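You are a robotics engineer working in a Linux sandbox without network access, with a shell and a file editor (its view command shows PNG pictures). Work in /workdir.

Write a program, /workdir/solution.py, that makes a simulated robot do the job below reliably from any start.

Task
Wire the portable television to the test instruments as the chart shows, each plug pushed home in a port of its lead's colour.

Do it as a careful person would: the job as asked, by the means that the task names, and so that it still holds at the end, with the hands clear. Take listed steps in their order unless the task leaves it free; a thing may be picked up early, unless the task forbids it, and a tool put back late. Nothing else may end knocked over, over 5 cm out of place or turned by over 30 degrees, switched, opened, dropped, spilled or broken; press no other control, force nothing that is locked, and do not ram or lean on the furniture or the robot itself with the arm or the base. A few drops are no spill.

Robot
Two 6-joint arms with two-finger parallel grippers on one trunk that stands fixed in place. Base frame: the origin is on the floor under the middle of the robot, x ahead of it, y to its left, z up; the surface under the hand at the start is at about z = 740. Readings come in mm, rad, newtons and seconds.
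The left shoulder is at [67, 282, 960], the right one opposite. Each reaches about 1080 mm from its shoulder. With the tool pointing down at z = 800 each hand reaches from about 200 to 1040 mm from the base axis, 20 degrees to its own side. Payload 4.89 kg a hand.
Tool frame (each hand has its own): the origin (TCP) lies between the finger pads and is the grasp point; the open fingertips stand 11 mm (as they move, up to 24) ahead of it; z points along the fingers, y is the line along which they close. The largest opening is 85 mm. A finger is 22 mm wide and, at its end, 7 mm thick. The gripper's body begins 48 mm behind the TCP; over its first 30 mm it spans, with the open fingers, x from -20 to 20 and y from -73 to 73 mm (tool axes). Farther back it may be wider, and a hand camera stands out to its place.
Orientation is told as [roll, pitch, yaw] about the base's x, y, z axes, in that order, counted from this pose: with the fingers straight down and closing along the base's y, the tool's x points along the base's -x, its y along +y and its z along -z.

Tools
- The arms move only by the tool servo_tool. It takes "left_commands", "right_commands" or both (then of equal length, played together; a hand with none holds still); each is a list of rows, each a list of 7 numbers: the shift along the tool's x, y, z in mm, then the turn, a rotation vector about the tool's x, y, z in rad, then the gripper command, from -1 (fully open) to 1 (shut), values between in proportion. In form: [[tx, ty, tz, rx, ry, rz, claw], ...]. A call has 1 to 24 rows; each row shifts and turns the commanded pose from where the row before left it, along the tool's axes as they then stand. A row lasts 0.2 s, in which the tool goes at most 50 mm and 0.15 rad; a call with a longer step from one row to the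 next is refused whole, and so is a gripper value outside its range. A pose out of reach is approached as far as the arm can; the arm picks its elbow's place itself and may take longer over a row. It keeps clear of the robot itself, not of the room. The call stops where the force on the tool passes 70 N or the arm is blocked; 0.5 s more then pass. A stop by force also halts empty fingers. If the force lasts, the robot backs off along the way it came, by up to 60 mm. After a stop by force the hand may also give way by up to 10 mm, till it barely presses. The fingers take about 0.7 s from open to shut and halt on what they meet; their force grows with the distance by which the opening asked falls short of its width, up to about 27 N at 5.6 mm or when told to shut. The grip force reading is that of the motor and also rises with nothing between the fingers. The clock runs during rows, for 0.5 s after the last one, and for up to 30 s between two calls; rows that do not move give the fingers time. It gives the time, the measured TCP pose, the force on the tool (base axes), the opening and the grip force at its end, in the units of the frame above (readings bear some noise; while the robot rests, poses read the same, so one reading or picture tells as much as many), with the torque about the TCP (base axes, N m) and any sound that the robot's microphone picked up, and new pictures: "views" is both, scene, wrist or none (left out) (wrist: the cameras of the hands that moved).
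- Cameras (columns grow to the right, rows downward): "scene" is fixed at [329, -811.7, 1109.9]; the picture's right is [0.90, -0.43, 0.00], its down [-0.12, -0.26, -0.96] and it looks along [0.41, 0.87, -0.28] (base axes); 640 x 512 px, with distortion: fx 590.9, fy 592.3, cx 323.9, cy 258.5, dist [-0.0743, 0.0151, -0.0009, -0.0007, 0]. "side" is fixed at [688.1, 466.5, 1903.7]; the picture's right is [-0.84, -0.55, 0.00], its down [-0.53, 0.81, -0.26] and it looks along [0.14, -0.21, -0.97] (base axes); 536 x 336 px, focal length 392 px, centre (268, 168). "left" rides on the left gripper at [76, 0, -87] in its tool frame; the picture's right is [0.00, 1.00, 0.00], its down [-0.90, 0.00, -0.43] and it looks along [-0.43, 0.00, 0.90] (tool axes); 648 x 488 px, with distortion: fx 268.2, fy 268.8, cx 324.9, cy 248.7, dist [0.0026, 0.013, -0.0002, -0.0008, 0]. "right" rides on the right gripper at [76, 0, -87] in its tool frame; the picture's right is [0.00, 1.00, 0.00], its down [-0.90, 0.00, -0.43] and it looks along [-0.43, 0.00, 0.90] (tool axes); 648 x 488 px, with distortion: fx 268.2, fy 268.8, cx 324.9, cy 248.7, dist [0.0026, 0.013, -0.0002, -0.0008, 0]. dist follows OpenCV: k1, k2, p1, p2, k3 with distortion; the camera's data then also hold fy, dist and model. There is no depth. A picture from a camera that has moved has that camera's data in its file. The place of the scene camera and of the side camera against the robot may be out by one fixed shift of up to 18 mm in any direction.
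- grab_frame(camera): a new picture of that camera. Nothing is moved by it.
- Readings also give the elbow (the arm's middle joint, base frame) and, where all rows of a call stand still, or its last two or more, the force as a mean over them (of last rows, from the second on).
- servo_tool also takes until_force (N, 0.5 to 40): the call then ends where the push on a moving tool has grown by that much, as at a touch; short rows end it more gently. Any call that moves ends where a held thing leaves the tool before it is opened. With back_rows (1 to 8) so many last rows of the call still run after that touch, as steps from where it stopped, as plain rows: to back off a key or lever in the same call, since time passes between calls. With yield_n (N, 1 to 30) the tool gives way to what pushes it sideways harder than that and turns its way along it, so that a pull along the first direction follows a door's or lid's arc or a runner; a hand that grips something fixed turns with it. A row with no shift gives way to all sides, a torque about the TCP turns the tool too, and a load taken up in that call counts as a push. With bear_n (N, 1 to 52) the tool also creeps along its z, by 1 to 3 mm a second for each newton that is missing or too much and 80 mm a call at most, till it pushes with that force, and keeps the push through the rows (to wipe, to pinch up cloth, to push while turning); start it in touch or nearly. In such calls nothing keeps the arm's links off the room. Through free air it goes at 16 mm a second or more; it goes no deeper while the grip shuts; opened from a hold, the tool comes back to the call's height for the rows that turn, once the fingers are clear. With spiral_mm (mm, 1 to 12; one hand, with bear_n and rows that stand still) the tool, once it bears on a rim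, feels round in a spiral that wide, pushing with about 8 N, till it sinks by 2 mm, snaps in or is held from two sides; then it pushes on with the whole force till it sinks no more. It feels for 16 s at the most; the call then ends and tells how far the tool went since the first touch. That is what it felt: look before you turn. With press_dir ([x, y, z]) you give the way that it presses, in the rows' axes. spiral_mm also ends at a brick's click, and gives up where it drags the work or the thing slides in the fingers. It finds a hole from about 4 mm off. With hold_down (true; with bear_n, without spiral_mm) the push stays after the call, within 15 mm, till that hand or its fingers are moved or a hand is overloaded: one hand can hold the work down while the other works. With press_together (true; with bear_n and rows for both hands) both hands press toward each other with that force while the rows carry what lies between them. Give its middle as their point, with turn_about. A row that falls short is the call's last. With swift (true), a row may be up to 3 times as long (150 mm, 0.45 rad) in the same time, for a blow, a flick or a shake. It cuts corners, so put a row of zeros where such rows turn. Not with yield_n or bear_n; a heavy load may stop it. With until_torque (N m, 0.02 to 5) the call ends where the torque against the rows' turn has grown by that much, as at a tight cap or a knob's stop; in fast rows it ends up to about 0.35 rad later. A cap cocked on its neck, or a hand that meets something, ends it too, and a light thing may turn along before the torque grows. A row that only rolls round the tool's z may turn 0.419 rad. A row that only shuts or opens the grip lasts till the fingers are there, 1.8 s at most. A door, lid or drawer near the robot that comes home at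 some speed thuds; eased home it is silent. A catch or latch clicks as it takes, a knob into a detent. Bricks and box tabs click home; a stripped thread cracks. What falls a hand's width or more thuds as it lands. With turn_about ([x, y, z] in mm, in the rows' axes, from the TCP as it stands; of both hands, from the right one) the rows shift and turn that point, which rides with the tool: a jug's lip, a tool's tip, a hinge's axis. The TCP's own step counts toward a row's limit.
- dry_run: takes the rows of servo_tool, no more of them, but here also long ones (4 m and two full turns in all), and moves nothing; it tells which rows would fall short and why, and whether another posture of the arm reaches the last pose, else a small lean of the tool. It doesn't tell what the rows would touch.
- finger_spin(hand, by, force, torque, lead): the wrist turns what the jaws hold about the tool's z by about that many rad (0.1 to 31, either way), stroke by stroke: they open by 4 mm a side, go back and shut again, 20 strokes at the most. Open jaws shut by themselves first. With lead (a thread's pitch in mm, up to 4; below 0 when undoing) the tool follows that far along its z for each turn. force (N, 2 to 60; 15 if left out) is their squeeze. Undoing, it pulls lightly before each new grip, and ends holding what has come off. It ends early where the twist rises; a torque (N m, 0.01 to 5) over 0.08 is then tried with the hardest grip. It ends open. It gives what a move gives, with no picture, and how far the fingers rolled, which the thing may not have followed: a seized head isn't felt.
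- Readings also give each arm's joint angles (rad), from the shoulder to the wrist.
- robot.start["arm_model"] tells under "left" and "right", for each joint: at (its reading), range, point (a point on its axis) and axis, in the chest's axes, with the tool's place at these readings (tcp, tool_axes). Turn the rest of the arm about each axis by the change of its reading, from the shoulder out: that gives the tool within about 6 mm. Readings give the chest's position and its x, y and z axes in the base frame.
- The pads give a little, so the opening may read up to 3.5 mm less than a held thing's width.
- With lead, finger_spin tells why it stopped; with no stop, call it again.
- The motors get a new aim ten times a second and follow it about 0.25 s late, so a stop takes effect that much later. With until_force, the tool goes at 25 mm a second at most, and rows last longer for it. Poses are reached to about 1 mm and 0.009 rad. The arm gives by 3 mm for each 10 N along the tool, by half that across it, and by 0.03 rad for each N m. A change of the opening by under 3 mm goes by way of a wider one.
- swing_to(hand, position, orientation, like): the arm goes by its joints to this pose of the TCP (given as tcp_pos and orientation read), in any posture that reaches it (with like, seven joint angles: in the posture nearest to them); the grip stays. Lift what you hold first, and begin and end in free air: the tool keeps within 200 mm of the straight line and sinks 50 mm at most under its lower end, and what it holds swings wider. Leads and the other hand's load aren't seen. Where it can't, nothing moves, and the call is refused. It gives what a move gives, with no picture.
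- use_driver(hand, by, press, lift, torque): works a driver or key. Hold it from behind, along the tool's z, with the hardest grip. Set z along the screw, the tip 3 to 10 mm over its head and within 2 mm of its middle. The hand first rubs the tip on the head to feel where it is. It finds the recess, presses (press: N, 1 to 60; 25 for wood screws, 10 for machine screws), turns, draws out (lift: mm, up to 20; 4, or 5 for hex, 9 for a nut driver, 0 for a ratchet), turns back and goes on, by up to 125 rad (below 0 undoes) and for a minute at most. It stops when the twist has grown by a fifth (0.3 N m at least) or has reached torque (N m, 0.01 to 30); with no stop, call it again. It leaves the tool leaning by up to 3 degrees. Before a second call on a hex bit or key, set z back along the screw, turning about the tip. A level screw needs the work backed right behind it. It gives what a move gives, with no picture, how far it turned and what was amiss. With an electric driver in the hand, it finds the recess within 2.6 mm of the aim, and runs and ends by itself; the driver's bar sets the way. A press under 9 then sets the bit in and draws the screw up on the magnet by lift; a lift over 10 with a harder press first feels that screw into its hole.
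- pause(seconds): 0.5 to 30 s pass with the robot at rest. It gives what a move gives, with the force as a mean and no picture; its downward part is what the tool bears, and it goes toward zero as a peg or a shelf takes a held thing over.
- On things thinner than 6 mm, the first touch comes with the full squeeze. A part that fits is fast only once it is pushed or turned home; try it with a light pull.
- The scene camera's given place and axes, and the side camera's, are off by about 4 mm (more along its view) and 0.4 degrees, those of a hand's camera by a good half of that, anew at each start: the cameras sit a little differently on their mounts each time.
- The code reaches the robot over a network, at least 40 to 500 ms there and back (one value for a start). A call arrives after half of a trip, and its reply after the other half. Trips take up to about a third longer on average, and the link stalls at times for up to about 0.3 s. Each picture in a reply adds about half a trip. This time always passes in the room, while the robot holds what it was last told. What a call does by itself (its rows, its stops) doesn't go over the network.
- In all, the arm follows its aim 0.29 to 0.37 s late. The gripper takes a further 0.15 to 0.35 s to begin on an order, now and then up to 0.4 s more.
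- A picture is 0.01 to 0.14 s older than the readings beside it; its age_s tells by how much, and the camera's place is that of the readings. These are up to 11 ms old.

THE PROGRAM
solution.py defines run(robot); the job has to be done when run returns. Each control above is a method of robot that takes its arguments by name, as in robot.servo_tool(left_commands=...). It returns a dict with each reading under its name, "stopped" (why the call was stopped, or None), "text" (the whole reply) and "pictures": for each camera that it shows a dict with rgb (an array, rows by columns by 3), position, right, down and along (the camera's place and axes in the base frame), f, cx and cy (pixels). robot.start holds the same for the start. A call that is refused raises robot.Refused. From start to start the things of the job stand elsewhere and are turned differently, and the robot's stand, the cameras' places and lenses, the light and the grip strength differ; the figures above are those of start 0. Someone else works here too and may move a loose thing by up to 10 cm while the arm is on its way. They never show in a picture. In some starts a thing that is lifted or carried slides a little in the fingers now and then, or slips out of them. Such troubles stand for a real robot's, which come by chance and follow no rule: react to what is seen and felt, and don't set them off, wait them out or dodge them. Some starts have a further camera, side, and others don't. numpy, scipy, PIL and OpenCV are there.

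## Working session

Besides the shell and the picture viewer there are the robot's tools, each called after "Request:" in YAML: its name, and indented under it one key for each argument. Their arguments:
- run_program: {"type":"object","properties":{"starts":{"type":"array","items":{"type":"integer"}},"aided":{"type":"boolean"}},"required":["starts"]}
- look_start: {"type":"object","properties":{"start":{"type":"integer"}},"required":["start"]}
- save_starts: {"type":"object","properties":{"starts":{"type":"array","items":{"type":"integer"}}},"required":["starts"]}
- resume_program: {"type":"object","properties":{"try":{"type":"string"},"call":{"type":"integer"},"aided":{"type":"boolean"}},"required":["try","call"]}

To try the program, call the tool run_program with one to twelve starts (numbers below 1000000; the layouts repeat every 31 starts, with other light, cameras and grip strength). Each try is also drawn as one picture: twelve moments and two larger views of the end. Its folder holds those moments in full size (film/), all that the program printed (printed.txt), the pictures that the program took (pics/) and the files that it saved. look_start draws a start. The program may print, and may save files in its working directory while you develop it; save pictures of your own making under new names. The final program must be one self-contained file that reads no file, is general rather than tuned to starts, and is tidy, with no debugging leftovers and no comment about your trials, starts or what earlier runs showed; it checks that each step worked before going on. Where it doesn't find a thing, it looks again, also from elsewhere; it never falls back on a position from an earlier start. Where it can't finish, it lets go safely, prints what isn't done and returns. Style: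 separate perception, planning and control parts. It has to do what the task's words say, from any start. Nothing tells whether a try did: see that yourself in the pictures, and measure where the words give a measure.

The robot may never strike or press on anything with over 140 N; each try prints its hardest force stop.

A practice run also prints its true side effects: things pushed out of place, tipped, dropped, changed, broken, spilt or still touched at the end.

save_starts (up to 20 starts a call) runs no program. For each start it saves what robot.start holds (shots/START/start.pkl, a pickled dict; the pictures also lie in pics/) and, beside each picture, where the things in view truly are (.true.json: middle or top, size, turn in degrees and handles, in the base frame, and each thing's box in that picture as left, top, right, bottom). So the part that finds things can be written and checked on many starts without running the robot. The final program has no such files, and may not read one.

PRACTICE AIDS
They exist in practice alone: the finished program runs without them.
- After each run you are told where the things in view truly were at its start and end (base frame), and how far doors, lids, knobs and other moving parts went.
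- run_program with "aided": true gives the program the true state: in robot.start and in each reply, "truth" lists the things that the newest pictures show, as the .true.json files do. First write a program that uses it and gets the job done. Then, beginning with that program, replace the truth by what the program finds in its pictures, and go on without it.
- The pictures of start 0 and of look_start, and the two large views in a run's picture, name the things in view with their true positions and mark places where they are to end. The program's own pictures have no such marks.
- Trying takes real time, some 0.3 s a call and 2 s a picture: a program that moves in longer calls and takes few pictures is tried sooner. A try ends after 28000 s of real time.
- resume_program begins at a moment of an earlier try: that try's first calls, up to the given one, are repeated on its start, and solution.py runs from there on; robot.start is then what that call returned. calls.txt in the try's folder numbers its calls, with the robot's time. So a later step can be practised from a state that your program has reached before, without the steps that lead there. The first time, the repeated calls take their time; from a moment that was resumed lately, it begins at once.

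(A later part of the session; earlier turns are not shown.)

```bash
cd /workdir && cat src/c_ports.py src/d_leads.py
```

```text
# ----------------------------------------------------------------------------------------------
# Perception: the ports
# ----------------------------------------------------------------------------------------------
def ramp(value, low, high):
    return np.clip((value - low) / (high - low), 0, 1)


def saturation_and_hue(ratio):
    hsv = cv2.cvtColor(np.ascontiguousarray(ratio, np.float32).reshape(-1, 1, 3), cv2.COLOR_RGB2HSV)
    hsv = hsv.reshape(ratio.shape)
    return hsv[..., 1], hsv[..., 0]


def nearest_hue(hue):
    """Index into HUES_DEG of the nearest hue."""
    known = np.array(list(HUES_DEG.values()), np.float32)
    return np.abs((hue[..., None] - known + 180) % 360 - 180).argmin(-1)


@dataclass(eq=False)
class Port:
    centre: np.ndarray
    yaw: float = 0.0
    colour: str = None


def ring_score(image, radius):
    """For each pixel, how fully edges run along a circle of this radius about it (0 to 1)."""
    image = cv2.GaussianBlur(np.sqrt(np.maximum(image, 0) + 8), (0, 0), 0.6)
    gx = cv2.Sobel(image, cv2.CV_32F, 1, 0) / 8
    gy = cv2.Sobel(image, cv2.CV_32F, 0, 1) / 8
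    xx, yy, xy = [cv2.GaussianBlur(p.sum(2), (0, 0), 0.8) for p in (gx * gx, gy * gy, gx * gy)]
    power = xx + yy + 0.012
    reach = int(radius + 3)
    y, x = np.mgrid[-reach:reach + 1, -reach:reach + 1]
    ring = np.exp(-0.5 * ((np.hypot(x, y) - radius) / 0.8) ** 2)
    ring /= ring.sum()
    twice = 2 * np.arctan2(y, x)
    return (cv2.filter2D((xx - yy) / power, -1, ring * np.cos(twice))
            + cv2.filter2D(2 * xy / power, -1, ring * np.sin(twice)))


def spot_ports(cameras):
    """Rough places of the round ports on the upright panels that face the robot."""
    xs, ys = np.arange(720.0, 1060.0, 2.0), np.arange(-650.0, 650.0)
    heights = np.arange(15.0, -16.0, -1.0)
    total, count = np.zeros((2, len(xs), len(ys)))
    for camera in cameras:
        image = camera.rgb.astype(np.float32)
        for row, x in enumerate(xs):
            points = grid([x, 0, BENCH_Z + PORT_HEIGHT], beside(0), UP, ys, heights)
            sight = points[15] - camera.place
            seen = camera.shows(points[3]) & camera.shows(points[-4])
            seen &= np.abs(sight[:, 1]) < 0.8 * sight[:, 0]
            if seen.any():
                first, last = np.flatnonzero(seen)[[0, -1]] + [-15, 16]
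                span = slice(max(first, 0), last)
                score = ring_score(camera.sample(points[:, span], image), PORT_RADIUS)
                score = ndimage.maximum_filter1d(score[13:18].max(0), 5)
                total[row, span] += score * seen[span]
                count[row] += seen
    score = ndimage.gaussian_filter(total / np.maximum(count, 1), 1.0)
    peaks = (score == ndimage.maximum_filter(score, (25, 41))) & (score > 0.55)
    return [Port(np.array([xs[i], ys[j], BENCH_Z + PORT_HEIGHT])) for i, j in zip(*np.nonzero(peaks))]


@dataclass
class Sighting:
    """A port in one picture: its centre, and the ends of two half axes of its disc, in pixels."""
    camera: Camera
    pixel: np.ndarray
    outline: np.ndarray
    inside: np.ndarray
    brightness: float


def sight_port(camera, port, search=6.0):
    """Finds the port near where it is expected and fits its outline. None if it doesn't show."""
    side = beside(port.yaw)
    sight = port.centre - camera.place
    distance = np.linalg.norm(sight)
    rim = port.centre + 13 * np.array([side, -side, UP, -UP])
    if sight @ heading(port.yaw) < 0.5 * distance or distance > 380 or not camera.shows(rim).all():
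        return None
    image = camera.rgb.astype(np.float32)
    steps = np.arange(-np.ceil(search) - 15, np.ceil(search) + 16)
    score = ring_score(camera.sample(grid(port.centre, side, UP, steps, steps), image), PORT_RADIUS)
    score[np.hypot(steps[:, None], steps[None]) > search] = 0
    row, column = np.unravel_index(score.argmax(), score.shape)
    if score[row, column] < 0.3:
        return None

    angles = np.linspace(0, 2 * np.pi, 72, endpoint=False)
    radii = np.arange(8.0, 13.01, 0.25)
    circle = np.stack([np.cos(angles), np.sin(angles)], 1)
    terms = np.c_[circle, np.cos(2 * angles), np.sin(2 * angles)]
    fit = np.array([steps[column], steps[row], 0.0, 0.0])
    image = np.sqrt(image + 8)

    def disc(radii):
        stretch = np.eye(2) + np.array([[fit[2], fit[3]], [fit[3], -fit[2]]]) / PORT_RADIUS
        flat = fit[:2] + radii[None, :, None] * (circle @ stretch)[:, None, :]
        return port.centre + flat[..., :1] * side + flat[..., 1:] * UP

    for _ in range(8):
        polar = camera.sample(disc(radii), image)
        profile = np.median(polar, axis=0)
        slope = np.gradient(profile, radii, axis=0)
        slope -= slope.mean(0)
        error = polar - profile
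        error -= error.mean(1, keepdims=True)
        shift = -(error * slope).sum((1, 2)) / max((slope ** 2).sum(), 1e-9)
        weight = np.ones(len(angles))
        for _ in range(4):
            step = np.linalg.lstsq(terms * weight[:, None], shift * weight, rcond=None)[0]
            weight = 1 / np.sqrt(1 + ((shift - terms @ step) / 0.15) ** 2)
        fit += np.clip(step, -0.8, 0.8)
    polar = polar - polar.mean(1, keepdims=True)
    profile = polar.mean(0)
    likeness = (polar * profile).sum((1, 2)) / np.sqrt(
        (polar ** 2).sum((1, 2)) * (profile ** 2).sum() + 1e-9)
    roundness = float(np.mean(likeness > 0.7))
    if roundness < 0.7 or np.abs(fit[2:]).max() > 2.5:
        return None
    centre = port.centre + fit[0] * side + fit[1] * UP
    outline = camera.project(disc(np.array([PORT_RADIUS]))[::6, 0])
    inside = np.median(camera.sample(disc(np.array([7.0, 8.0, 9.0]))).reshape(-1, 3), axis=0)
    brightness = inside.mean() / np.percentile(camera.rgb[:camera.clear_rows:4, ::4], 60)
    return Sighting(camera, camera.project(centre), outline, inside, brightness)


def adjust(ports, sightings, mounts=None):
    """Moves the ports, and the cameras' mounts if given, to agree with the sightings.

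    sightings holds one list for each port. Returns the misfit in pixels.
    """
    hands = list(mounts or ())
    cameras = {s.camera for seen in sightings for s in seen}
    start = np.concatenate([p.centre for p in ports] + [mounts[h] for h in hands])
    looseness = np.array([3.0, 3.0, 3.0, 0.005, 0.005, 0.005])

    def unpack(values):
        for k, hand in enumerate(hands):
            mounts[hand] = values[3 * len(ports) + 6 * k:][:6].copy()
        for camera in cameras:
            if camera.hand in hands:
                camera.set_mount(mounts[camera.hand])
        for k, port in enumerate(ports):
            port.centre = values[3 * k:3 * k + 3].copy()

    def misfit(values):
        unpack(values)
        parts = [s.camera.project(p.centre) - s.pixel for p, seen in zip(ports, sightings) for s in seen]
        parts.append(0.02 * (values - start)[:3 * len(ports)])
        parts.append([0.7 * (p.centre[2] - BENCH_Z - PORT_HEIGHT) for p in ports])
        return np.concatenate(parts + [0.3 * mounts[h] / looseness for h in hands])

    scale = np.concatenate([np.ones(3 * len(ports))] + [looseness / 3 for _ in hands])
    result = optimize.least_squares(misfit, start, loss="soft_l1", f_scale=0.5, x_scale=scale)
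    errors = misfit(result.x)[:2 * sum(map(len, sightings))]
    return float(np.sqrt(np.mean(errors ** 2)))


def facing_of(port, sightings):
    """The heading into the panel for which the port's outline is roundest in all sightings."""
    yaws = np.radians(np.arange(-30, 30.1, 0.25))
    normals = np.stack([heading(y) for y in yaws])
    cost = np.zeros(len(yaws))
    for s in sightings:
        centre_ray, rays = s.camera.rays(s.pixel), s.camera.rays(s.outline)
        centre = centre_ray * np.linalg.norm(port.centre - s.camera.place)
        points = rays[None] * ((normals @ centre)[:, None] / (normals @ rays.T))[..., None]
        radii = np.linalg.norm(points - centre, axis=2)
        cost += np.log(1 + (radii.std(1) / radii.mean(1) / 0.015) ** 2)
    return float(yaws[cost.argmin()])


def disc_colour(sightings):
    saturation, hue = saturation_and_hue(np.median([s.inside for s in sightings], axis=0)[None])
    if saturation[0] > 0.42:
        return list(HUES_DEG)[nearest_hue(hue)[0]]
    return "white" if np.median([s.brightness for s in sightings]) > 0.6 else "black"


def find_ports(scans, cameras, mounts=None):
    """The ports that show in these pictures, from right to left. Corrects mounts if given."""
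    ports = sorted(spot_ports(scans), key=lambda p: p.centre[1])
    for search in (8, 3):
        sightings = [[s for s in (sight_port(c, p, search) for c in cameras) if s] for p in ports]
        ports = [p for p, seen in zip(ports, sightings) if len(seen) > 1]
        sightings = [seen for seen in sightings if len(seen) > 1]
        if not ports:
            return []
        adjust(ports, sightings, mounts)
        for port, seen in zip(ports, sightings):
            port.yaw, port.colour = facing_of(port, seen), disc_colour(seen)
    return ports


def port_shift(camera, port):
    """How far the port has moved, by one picture. None if it doesn't show near its place."""
    seen = sight_port(camera, port)
    if seen is None or disc_colour([seen]) != port.colour:
        return None
    ray = camera.rays(seen.pixel)
    return camera.place + ray * (port.centre[2] - camera.place[2]) / ray[2] - port.centre


# ----------------------------------------------------------------------------------------------
# Perception: the leads
# ----------------------------------------------------------------------------------------------
BARE, UNSEEN = -1, -2


def panel_line(ports, y):
    """How far ahead the instruments' panels stand at this y."""
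    places = np.array(sorted((p.centre[1], p.centre[0]) for p in ports))
    return np.interp(y, places[:, 0], places[:, 1])


class BenchView:
    """A picture of the bench, split into one map for each lead's colour (0 to 1)."""

    def __init__(self, camera, ports):
        self.camera = camera
        image = camera.rgb.astype(np.float32) + 8
        height, width = image.shape[:2]
        pixels = grid([0, 0], np.array([1, 0]), np.array([0, 1]),
                      np.arange(1.5, width, 4), np.arange(1.5, height, 4))
        rays = camera.rays(pixels)
        reach = (camera.place[2] - BENCH_Z) / np.maximum(-rays[..., 2], 0.05)
        spots = camera.place + rays * reach[..., None]
        room = cv2.resize((panel_line(ports, spots[..., 1]) - spots[..., 0]).astype(np.float32),
                          (width, height))
        self.on_bench = (room > 5) & (np.arange(height)[:, None] < camera.clear_rows)
        scale = camera.focal[0] / np.median(reach[:camera.clear_rows // 4])
        self.bench = self._bench_colour(image, self.on_bench, scale)
        ratio = image / self.bench
        saturation, hue = saturation_and_hue(cv2.GaussianBlur(ratio, (0, 0), 0.5))
        light = np.log(ratio.mean(2))
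        kind = nearest_hue(hue)
        self.maps = {name: ramp(saturation - EDGE_SATURATION[name], -0.2, 0.2) * (kind == k)
                     for k, name in enumerate(HUES_DEG)}
        grey = 1 - ramp(saturation, 0.2, 0.35)
        self.maps["white"] = grey * ramp(light, 0.04, 0.28)
        self.maps["black"] = grey * ramp(-light, 0.35, 0.85)
        self.maps = np.stack([self.maps[colour] for colour in COLOURS]).astype(np.float32)
        self.labels = self._labels()

    def _labels(self):
        """For each pixel the index of a lead's colour, BARE or UNSEEN."""
        strength = cv2.GaussianBlur(self.maps.max(0), (0, 0), 1.0)
        core = strength > 0.55 * np.maximum(ndimage.maximum_filter(strength, 5), 0.5)
        kind = ndimage.uniform_filter(self.maps, (1, 3, 3)).argmax(0)
        return np.where(self.on_bench, np.where(core, kind, BARE), UNSEEN)

    def pixel_index(self, points):
        """Where the points fall in the flattened picture; those outside fall on its last pixel."""
        u, v = np.round(self.camera.project(points)).astype(int).T
        height, width = self.labels.shape
        inside = (u >= 0) & (u < width) & (v >= 0) & (v < height)
        return np.where(inside, v * width + u, height * width - 1)

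    def label(self, points):
        return self.labels.ravel()[self.pixel_index(points)]

    def heights(self, points, known):
        """How high the known points stand that lie in the same line of sight as each point."""
        index, size = self.pixel_index(known), self.labels.size
        total, count = [cv2.blur(np.bincount(index, w, size).reshape(self.labels.shape), (5, 5))
                        for w in (known[:, 2] - BENCH_Z, np.ones(len(known)))]
        return BENCH_Z + (total / (count + 1e-3)).ravel()[self.pixel_index(points)]

    @staticmethod
    def _bench_colour(image, on_bench, scale):
        """The colour that the bare bench has at each pixel, shadows included."""
        size = (image.shape[1] // 4, image.shape[0] // 4)
        small = cv2.resize(image, size, interpolation=cv2.INTER_AREA)
        usable = cv2.resize(on_bench.astype(np.float32), size, interpolation=cv2.INTER_AREA) > 0.99
        bench = np.median(small[usable] if usable.any() else small.reshape(-1, 3), axis=0)
        plain = usable * (1 - ramp(saturation_and_hue(small / bench)[0], 0.15, 0.3))
        plain = np.maximum(plain, 1e-4).astype(np.float32)
        weight = plain
        for blur, tolerance in ((30, 0.4), (16, 0.2), (11, 0.12), (8, 0.08), (7, 0.08)):
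            sigma = max(blur * scale / 4, 1.0)
            bench = (cv2.GaussianBlur(small * weight[..., None], (0, 0), sigma)
                     / cv2.GaussianBlur(weight, (0, 0), sigma)[..., None])
            off = np.abs(np.log(small / bench)).max(2)
            weight = plain / (1 + (off / tolerance) ** 4)
        return cv2.resize(bench, image.shape[1::-1])

    def lookup(self, points):
        """The colours' maps at a grid of points, and which of the points show."""
        pixels = self.camera.project(points).astype(np.float32)
        u, v = pixels[..., 0], pixels[..., 1]
        seen = cv2.remap(self.on_bench.astype(np.uint8), u, v, cv2.INTER_NEAREST) > 0
        return np.stack([cv2.remap(m, u, v, cv2.INTER_LINEAR) for m in self.maps]), seen


@dataclass(eq=False)
class Plug:
    """A plug: the middle of its body's front, where the pin starts, and the way the pin points."""
    colour: str
    front: np.ndarray
    yaw: float
    pitch: float = 0.0
    score: float = 0.0

    @property
    def axis(self):
        return np.cos(self.pitch) * heading(self.yaw) + np.sin(self.pitch) * UP

    def at(self, behind):
        """The points on the axis that lie so far behind the front."""
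        return self.front - np.asarray(behind, float)[..., None] * self.axis


def bench_span(views):
    """The corners of the part of the bench that these views take in."""
    places = np.array([view.camera.place[:2] for view in views])
    return places.min(0) - [60, 150], places.max(0) + [200, 150]


def carve(views):
    """Points in space at which the views agree on a lead, and the index of each one's colour.

    A view may show another lead there, if that one lies high enough to hide the point.
    """
    low, high = bench_span(views)
    points = np.mgrid[low[0]:high[0]:2, low[1]:high[1]:2, BENCH_Z + 2:BENCH_Z + 90:2].reshape(3, -1).T
    for view in views:
        points = points[view.label(points) != BARE]
    labels = np.array([view.label(points) for view in views])
    votes = np.array([(labels == k).sum(0) for k in range(len(COLOURS))])
    agreed = votes.max(0) >= 2
    points, labels, kinds = points[agreed], labels[:, agreed], votes.argmax(0)[agreed]
    differs = (labels != kinds) & (labels != UNSEEN)
    sure = points[~differs.any(0)]
    hidden = np.array([points[:, 2] < view.heights(points, sure) + 2 for view in views])
    real = (hidden | ~differs).all(0)
    return points[real], kinds[real]


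def plug_template(along, across):
    """Weights that sum to 1 over a plug and to -1 over the band round it. along counts backward."""
    radius = np.interp(along, *PLUG_OUTLINE.T)
    outside = np.maximum(np.abs(across) - radius, -along)
    in_reach = along < PLUG_OUTLINE[-1, 0]
    inner = ramp(-outside, -0.5, 1.0) * in_reach
    band = ramp(outside, 0.5, 2.0) * ramp(-outside, -6.0, -4.5) * in_reach
    return inner / inner.sum() - band / band.sum()


def top_view(views, xs, ys, z):
    """The colours' maps on a level grid (rows by x), where at least two views agree."""
    points = grid([0, 0, z], beside(0), heading(0), ys, xs)
    total = np.zeros((len(COLOURS), len(xs), len(ys)), np.float32)
    weights, count = np.zeros((2, len(xs), len(ys)), np.float32)
    filled = np.ones_like(count)
    for view in views:
        maps, seen = view.lookup(points)
        sight = view.camera.place - points
        weight = seen * (sight[..., 2] / np.linalg.norm(sight, axis=2)) ** 4
        seen &= weight > 0.08
        total += maps * weight * seen
        weights += weight * seen
        count += seen
        filled = np.where(seen, np.minimum(filled, 0.4 + maps.sum(0)), filled)
    return total / np.maximum(weights, 1e-6) * filled * (count >= 2)


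def spot_plugs(views):
    """What looks like a plug on the bench in these views, best first."""
    low, high = bench_span(views)
    xs, ys = np.arange(low[0], high[0], 1.5), np.arange(low[1], high[1], 1.5)
    z = BENCH_Z + PLUG_RADIUS
    maps = top_view(views, xs, ys, z)
    yaws = np.radians(np.arange(-180, 180, 7.5))
    middle, half = 14.0, 25
    dx, dy = 1.5 * np.mgrid[-half:half + 1, -half:half + 1]
    templates = np.stack([plug_template(middle - dx * np.cos(a) - dy * np.sin(a),
                                        dy * np.cos(a) - dx * np.sin(a)) for a in yaws])
    templates = templates.reshape(len(yaws), -1).astype(np.float32)
    plugs = []
    for colour, own in zip(COLOURS, maps):
        thick = ndimage.gaussian_filter(own, 2.5)
        rows, columns = np.nonzero((thick > 0.42) & (thick > 0.85 * ndimage.maximum_filter(thick, 7)))
        if len(rows) == 0:
            continue
        windows = np.lib.stride_tricks.sliding_window_view(np.pad(own, half), dx.shape)
        scores = np.concatenate([windows[rows[k:k + 2000], columns[k:k + 2000]].reshape(-1, dx.size)
                                 @ templates.T for k in range(0, len(rows), 2000)])
        best = scores.max(1)
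        for _ in range(5):
            k = best.argmax()
            if best[k] < 0.4:
                break
            yaw = yaws[scores[k].argmax()]
            front = np.array([xs[rows[k]], ys[columns[k]], z]) + middle * heading(yaw)
            plugs.append(Plug(colour, front, yaw, score=float(best[k])))
            offsets = 1.5 * np.c_[rows - rows[k], columns - columns[k]]
            best[(np.abs(offsets @ heading(yaw)[:2] + 4) < 28) & (np.abs(offsets @ beside(yaw)[:2]) < 11)] = 0
    return sorted(plugs, key=lambda p: -p.score)


class Silhouette:
    """Scores poses of a plug by the evidence that its silhouette covers in one picture."""
    ZOOM = 3

    def __init__(self, camera, evidence, near):
        self.camera = camera
        reach = 50 * camera.focal[0] / max((near - camera.place) @ camera.axes[2], 60.0)
        size = int(2 * reach * self.ZOOM)
        self.corner = camera.project(near) - reach
        shift = np.float32([[1 / self.ZOOM, 0, self.corner[0]], [0, 1 / self.ZOOM, self.corner[1]]])
        self.evidence = cv2.warpAffine(evidence, shift, (size, size),
                                       flags=cv2.INTER_LINEAR | cv2.WARP_INVERSE_MAP)
        self.mask = np.zeros((size, size), np.uint8)
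        self.pixel_area = (100 / size) ** 2
        angles = np.linspace(0, 2 * np.pi, 20, endpoint=False)
        self.circle = np.stack([np.cos(angles), np.sin(angles)], 1)

    def draw(self, front, axis):
        side = np.cross(UP, axis)
        side /= np.linalg.norm(side)
        ring = self.circle @ np.array([side, np.cross(axis, side)])
        rings = front - PLUG_OUTLINE[:, :1, None] * axis + PLUG_OUTLINE[:, 1:, None] * ring
        pixels = np.clip((self.camera.project(rings) - self.corner) * self.ZOOM, -2e4, 2e4)
        pixels = np.round(pixels * 16).astype(np.int32)
        self.mask[:] = 0
        for part in (pixels[:3], pixels[3:5], pixels[5:]):
            cv2.fillConvexPoly(self.mask, cv2.convexHull(part.reshape(-1, 2)), 1, shift=4)
        return self.mask

    def score(self, front, axis):
        """Evidence times area, in square mm."""
        mask = self.draw(front, axis)
        return cv2.mean(self.evidence, mask)[0] * cv2.countNonZero(mask) * self.pixel_area


def climb(score, steps, rounds=4):
    """Pattern search from zero, along the given steps and their halves."""
    steps = np.asarray(steps, float)
    best = np.zeros(steps.shape[1])
    top = score(best)
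    for _ in range(rounds):
        for _ in range(8):
            before = top
            for step in np.r_[steps, -steps]:
                value = score(best + step)
                if value > top:
                    best, top = best + step, value
            if top == before:
                break
        steps = steps / 2
    return best, top


def silhouettes(views, plug):
    """A scorer for each view that shows this plug."""
    shapes = []
    for view in views:
        if view.camera.shows(plug.at([0, 30])).all():
            own = view.maps[COLOURS.index(plug.colour)]
            others = view.maps[1:].sum(0) - own * (plug.colour != "black")
            evidence = (2 * own - 1) * (1 - 0.8 * np.minimum(others, 1)) * view.on_bench
            shapes.append(Silhouette(view.camera, evidence.astype(np.float32), plug.at(20)))
    return shapes


def fit_plug(views, plug):
    """The plug's pose, refined in these views. It lies flat unless it clearly doesn't."""
    shapes = silhouettes(views, plug)

    def changed(change):
        forward, aside, yaw, rise, pitch = np.pad(change, (0, 5 - len(change)))
        moved = Plug(plug.colour, plug.front, wrap(plug.yaw + yaw), pitch, plug.score)
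        moved.front = (plug.at(18) + forward * heading(plug.yaw) + aside * beside(plug.yaw)
                       + rise * UP + 18 * moved.axis)
        return moved

    def score(change):
        moved = changed(change)
        return sum(shape.score(moved.front, moved.axis) for shape in shapes) / max(len(shapes), 1)

    flat, flat_score = climb(score, np.diag([2.0, 1.6, 0.08]))
    flat = np.r_[flat, 0, 0]
    steps = np.r_[np.diag([1.0, 0.8, 0.04, 2.0, 0.1]), [[-np.cos(plug.yaw), np.sin(plug.yaw), 0, 2.0, 0]]]
    free, free_score = climb(lambda change: score(flat + change), steps, rounds=3)
    trace("fit", changed(flat), f"{flat_score:.0f} free {free_score:.0f} rise {free[3]:.1f} pitch {np.degrees(free[4]):.0f}")  # dev
    propped = free[3] > 1.5 and free_score > flat_score + 14
    return changed(flat + free if propped else flat)


class Scene:
    """What some pictures show on the bench: the loose plugs, and all leads as points in space."""

    def __init__(self, cameras, ports):
        self.views = [BenchView(camera, ports) for camera in cameras]
        self.plugs = spot_plugs(self.views)
        self.points, self.kinds = carve(self.views)

    def shows(self, plug):
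        low, high = bench_span(self.views)
        ends = plug.at([0, 40])
        within = np.all((ends[:, :2] > low + 15) & (ends[:, :2] < high - 15))
        return within and sum((view.label(ends) != UNSEEN).all() for view in self.views) >= 2

    def lead(self, colour):
        return self.points[self.kinds == COLOURS.index(colour)]

    def around(self, plug):
        """The points that are not this plug, its shadow, or its cable just behind it."""
        behind = np.arange(-PIN_LENGTH[plug.colour], 46.0, 3.0)
        balls = plug.at(behind)
        radii = np.where(behind < -2, 4.0, np.interp(behind, *PLUG_OUTLINE.T)) + 1.8
        clear = np.zeros(len(self.points), int)
        for view in self.views:
            rays = self.points - view.camera.place
            rays /= np.linalg.norm(rays, axis=1, keepdims=True)
            sights = balls - view.camera.place
            clear += ((sights ** 2).sum(1) - (rays @ sights.T) ** 2 > radii ** 2).all(1)
        own = self.kinds == COLOURS.index(plug.colour)
        low = self.points[:, 2] < plug.at([0, 40])[:, 2].max() + 5
        grey = self.kinds <= COLOURS.index("white")
        at_pin = np.linalg.norm(self.points - plug.at(-6), axis=1) < 11
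        trailing = own & low & (np.linalg.norm(self.points - plug.at(50), axis=1) < 18)
        return self.points[~(((own | grey & at_pin) & (clear < 2)) | trailing)]


def held_colour(camera, plug):
    """The colour that the picture shows where this plug's body should be."""
    spots = plug.at(np.arange(12.0, 34.0, 2.0))[:, None] + np.outer([-1.5, 0, 1.5], beside(plug.yaw))
    bench = np.median(camera.rgb[:camera.clear_rows].reshape(-1, 3), axis=0)
    ratio = (np.median(camera.sample(spots).reshape(-1, 3), axis=0) + 4) / (bench + 4)
    saturation, hue = saturation_and_hue(ratio[None])
    trace("held", ratio * 100, saturation * 100, hue)  # dev
    if saturation[0] > 0.35:
        return list(HUES_DEG)[nearest_hue(hue)[0]]
    return "white" if ratio.mean() > 0.45 else "black"
```

```bash
cd /workdir && cat dev.py build.py lib.py pics.py summ.py t7.py
```

```text
import pickle, time
np.set_printoptions(precision=1, suppress=True, linewidth=250)
_LOG = open("log.txt", "w")
_STATE = {"tag": "", "kept": {}, "calls": []}
Plug.__repr__ = lambda p: f"<{p.colour[:3]} {p.front[0]:.1f} {p.front[1]:.1f} {p.front[2]:.1f} {np.degrees(p.yaw):.0f}d s{p.score:.2f}>"
def TAG(tag): _STATE["tag"] = tag
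def trace(*a): print("#", *a, file=_LOG, flush=True)
def _plain(v):
    if isinstance(v, dict): return {k: _plain(x) for k, x in v.items()}
    if isinstance(v, (list, tuple)): return [_plain(x) for x in v]
    if hasattr(v, "__dataclass_fields__"): return _plain(vars(v))
    return v.copy() if isinstance(v, np.ndarray) else v
def keep(**kw):
    with open("kept.pkl", "ab") as f: pickle.dump((len(_STATE["calls"]), _plain(kw)), f)
class Recorder:
    def __init__(s, robot): s.r = robot; s.start = robot.start; s.Refused = robot.Refused; s.cpu = time.process_time()
    def __getattr__(s, name):
        def call(**kw):
            cpu = time.process_time() - s.cpu
            L = getattr(s.r, name)(**kw)
            s.cpu = time.process_time()
            h = "left" if "left_commands" in kw or kw.get("hand") == "left" else "right"
            rec = {k: v for k, v in L.items() if k != "pictures"}
            rec.update(tag=_STATE["tag"], hand=h, n=len(_STATE["calls"]) + 1, pics=list(L.get("pictures", {})), kw=kw)
            _STATE["calls"].append(1)
            with open("calls.pkl", "ab") as f: pickle.dump(rec, f)
            if h + "_tcp_pos" in L:
                extra = [l for l in L["text"].split("\n") if l.startswith("heard")]
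                print(rec["n"], rec["tag"], h[0], f"t{L['time_s']:.0f}", np.array(L[h + "_tcp_pos"]), np.degrees(L[h + "_orientation"]).round().astype(int), "F", np.array(L[h + "_ft_force"]), "o", L[h + "_opening"],
                      "PIC" if rec["pics"] else "", (L["stopped"] or "")[11:70], *extra, f"cpu{cpu:.1f}" if cpu > 1 else "", file=_LOG, flush=True)
            return L
        return call
import glob,sys,re
src=''.join(open(f).read() for f in sorted(glob.glob('/workdir/src/[a-z]_*.py')))
if len(sys.argv)>1 and sys.argv[1]=='final':
    src=''.join(l for l in src.splitlines(True) if not l.rstrip().endswith('# dev'))
else: src+=open('/workdir/dev.py').read()
compile(src,'solution.py','exec')
open('/workdir/solution.py','w').write(src); print(len(src.splitlines()),'lines')
import pickle,time,sys,glob,json,os
for f in sorted(glob.glob('/workdir/src/[a-z]_*.py')): exec(compile(open(f).read(),f,'exec'))
np.set_printoptions(precision=2,suppress=True,linewidth=200)
from montage import montage
PAL=dict(black=(40,40,40),white=(255,255,255),yellow=(0,220,255),red=(0,0,230),green=(0,180,0),blue=(255,80,0),orange=(0,130,255))
def paint(maps):
    out=np.zeros(maps[0].shape+(3,),np.float32)+np.array([150,130,140])
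    for m,c in zip(maps,COLOURS): out=out*(1-m[...,None])+m[...,None]*np.array(PAL[c])
    return out.astype(np.uint8)
def load_all(f):
    out=[]
    with open(f,'rb') as h:
        while True:
            try: out.append(pickle.load(h))
            except EOFError: return out
class Run:
    def __init__(s,d):
        s.d=d if '/' in d else '/workdir/runs/'+d; s.calls=load_all(s.d+'/calls.pkl'); s.kept=load_all(s.d+'/kept.pkl')
        fs=sorted((f[:-5] for f in glob.glob(s.d+'/pics/*.json') if not os.path.basename(f).startswith('000')),key=lambda f:int(os.path.basename(f).split('_')[0]))
        ns=[c['n'] for c in s.calls if c['pics']]; s.files=dict(zip(ns,fs[len(fs)-len(ns):]))
        if len(fs)!=len(ns): print('pic count',len(fs),len(ns))
    def get(s,key,n=10**9):
        v=[k[key] for m,k in s.kept if key in k and m<=n]
        return v[-1] if v else [k[key] for m,k in s.kept if key in k][0]
    def ports(s,n=10**9): return [Port(p['centre'],p['yaw'],p['colour']) for p in s.get('ports',n)]
    def cam(s,n):
        h=s.calls[n-1]['pics'][0]; f=s.files[n]
        p=json.load(open(f+'.json')); p['rgb']=cv2.imread(f+'.png')[...,::-1].copy()
        return Camera(p,h,s.get('mounts',n)[h])
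    def pose(s,n):
        c=s.calls[n-1];h=c['hand']
        return Pose(np.array(c[h+'_tcp_pos'],float),Rotation.from_euler('xyz',c[h+'_orientation']).as_matrix()@TOOL_DOWN)
    def im(s,n): return s.cam(n).rgb[...,::-1].copy()
if os.path.exists('/workdir/v/a.png'): os.remove('/workdir/v/a.png')
QUIET=False
def trace(*a):
    if not QUIET: print('  ',*a)
Plug.__repr__ = lambda p: f"<{p.colour[:3]} {p.front[0]:.0f} {p.front[1]:.0f} {p.front[2]:.0f} {np.degrees(p.yaw):.0f}d s{p.score:.2f}>"
from lib import *
# pics.py cols scale crop(0/1) run:n,n,n ...
cols,scale,crop=int(sys.argv[1]),float(sys.argv[2]),int(sys.argv[3]); ims=[];lab=[]
for a in sys.argv[4:]:
    d,ns=a.split(':'); r=Run(d)
    for n in ns.split(','):
        rng=range(int(n.split('-')[0]),int(n.split('-')[-1])+1)
        for k in rng:
            if r.calls[k-1]['pics']:
                im=r.im(k)
                im=np.clip(im*(125/np.median(im[:260])),0,255).astype(np.uint8)
                ims.append(im[{0:np.s_[:,:],1:np.s_[0:350,110:540],2:np.s_[190:370,245:405],3:np.s_[0:290,:]}[crop]]); lab.append(f"{d.split('start')[1]}:{k} {r.calls[k-1]['tag']}")
montage(ims,cols,'v/a.png',scale,lab)
import sys,re,glob
for d in sorted(glob.glob(f'runs/{sys.argv[1]}*'),key=lambda d:int(d.split('start')[1])):
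    out=[];n=0
    for l in open(d+'/log.txt'):
        w=l.split()
        if l[0]!='#' and w[0].isdigit(): n=w[0]
        if l.startswith('# order'): out.append('| '+w[2][2:5].upper())
        elif l.startswith('# stage'): out.append(f'st:{w[2][1:]}@{n}')
        elif l.startswith('# drag'): out.append(f'DRAG@{n}')
        elif l.startswith('# moved') : out.append('mv') if out[-1]!='mv' else 0
        elif l.startswith('# FAILED'): out.append(f'FAIL@{n}')
        elif l.startswith('# depth'): out.append('S' if 'snap' in l else w[3].split('.')[0])
        elif l[0]!='#':
            if 'pop' in l or 'thud' in l: out.append(f'{l.split("heard:")[-1].split()[0]}@{n}')
            if ' row ' in l and w[1] not in('push','pull'): out.append(f'{w[1]}!@{n}')
    print(d[9:],' '.join(out))
from lib import *
ims=[];lab=[]
for a in sys.argv[1:]:
    d,n=a.split(':'); r=Run(d); n=int(n); P=r.ports(n)
    colour=r.calls[n-1]['tag'].split()[-1]
    ks=[c['n'] for c in r.calls[:n] if c['pics']][-3:]
    t=time.time();S=Scene([r.cam(k) for k in ks],P);t1=time.time()
    yc=S.views[1].camera.place[1]; Z=2.0
    im=np.full((int(290*Z),int(220*Z),3),(150,130,140),np.uint8)
    px=lambda p:(int((p[1]-yc+110)*Z),int((p[0]-600)*Z))
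    for i in np.argsort(S.points[:,2]):
        p=S.points[i]; cv2.circle(im,px(p),2,tuple(int(v*(0.55+0.45*(p[2]>761))) for v in PAL[COLOURS[S.kinds[i]]]),-1)
    for p in P: cv2.circle(im,px(p.centre),6,PAL[p.colour],-1)
    print(a,colour,'%.1fs'%(t1-t),len(S.points),[p for p in S.plugs if p.colour==colour])
    for p in [p for p in S.plugs if p.colour==colour][:2]:
        t=time.time();p=fit_plug(S.views,p);t1=time.time(); pts=S.around(p)
        g=plan_grasp(p,pts,np.zeros((0,3)),P,p.front)
        cv2.arrowedLine(im,px(p.at(42)),px(p.at(-13)),(255,0,255),1)
        if g:
            print('   grasp gap',g.gap,'entry',g.entry,'cost %.0f'%g.cost,'%.1f %.1f'%(t1-t,time.time()-t1))
            for e,w,c in ((0,g.gap/2+7,(0,255,0)),(g.entry,7,(255,255,0))):
                cv2.polylines(im,[np.array([px(g.pose.to_base([x,y,23.5])+e) for x,y in((-11,-w),(11,-w),(11,w),(-11,w))])],True,c,1)
    ims.append(im); lab.append(a[9:])
montage(ims,4,'v/a.png',0.9,lab)
```

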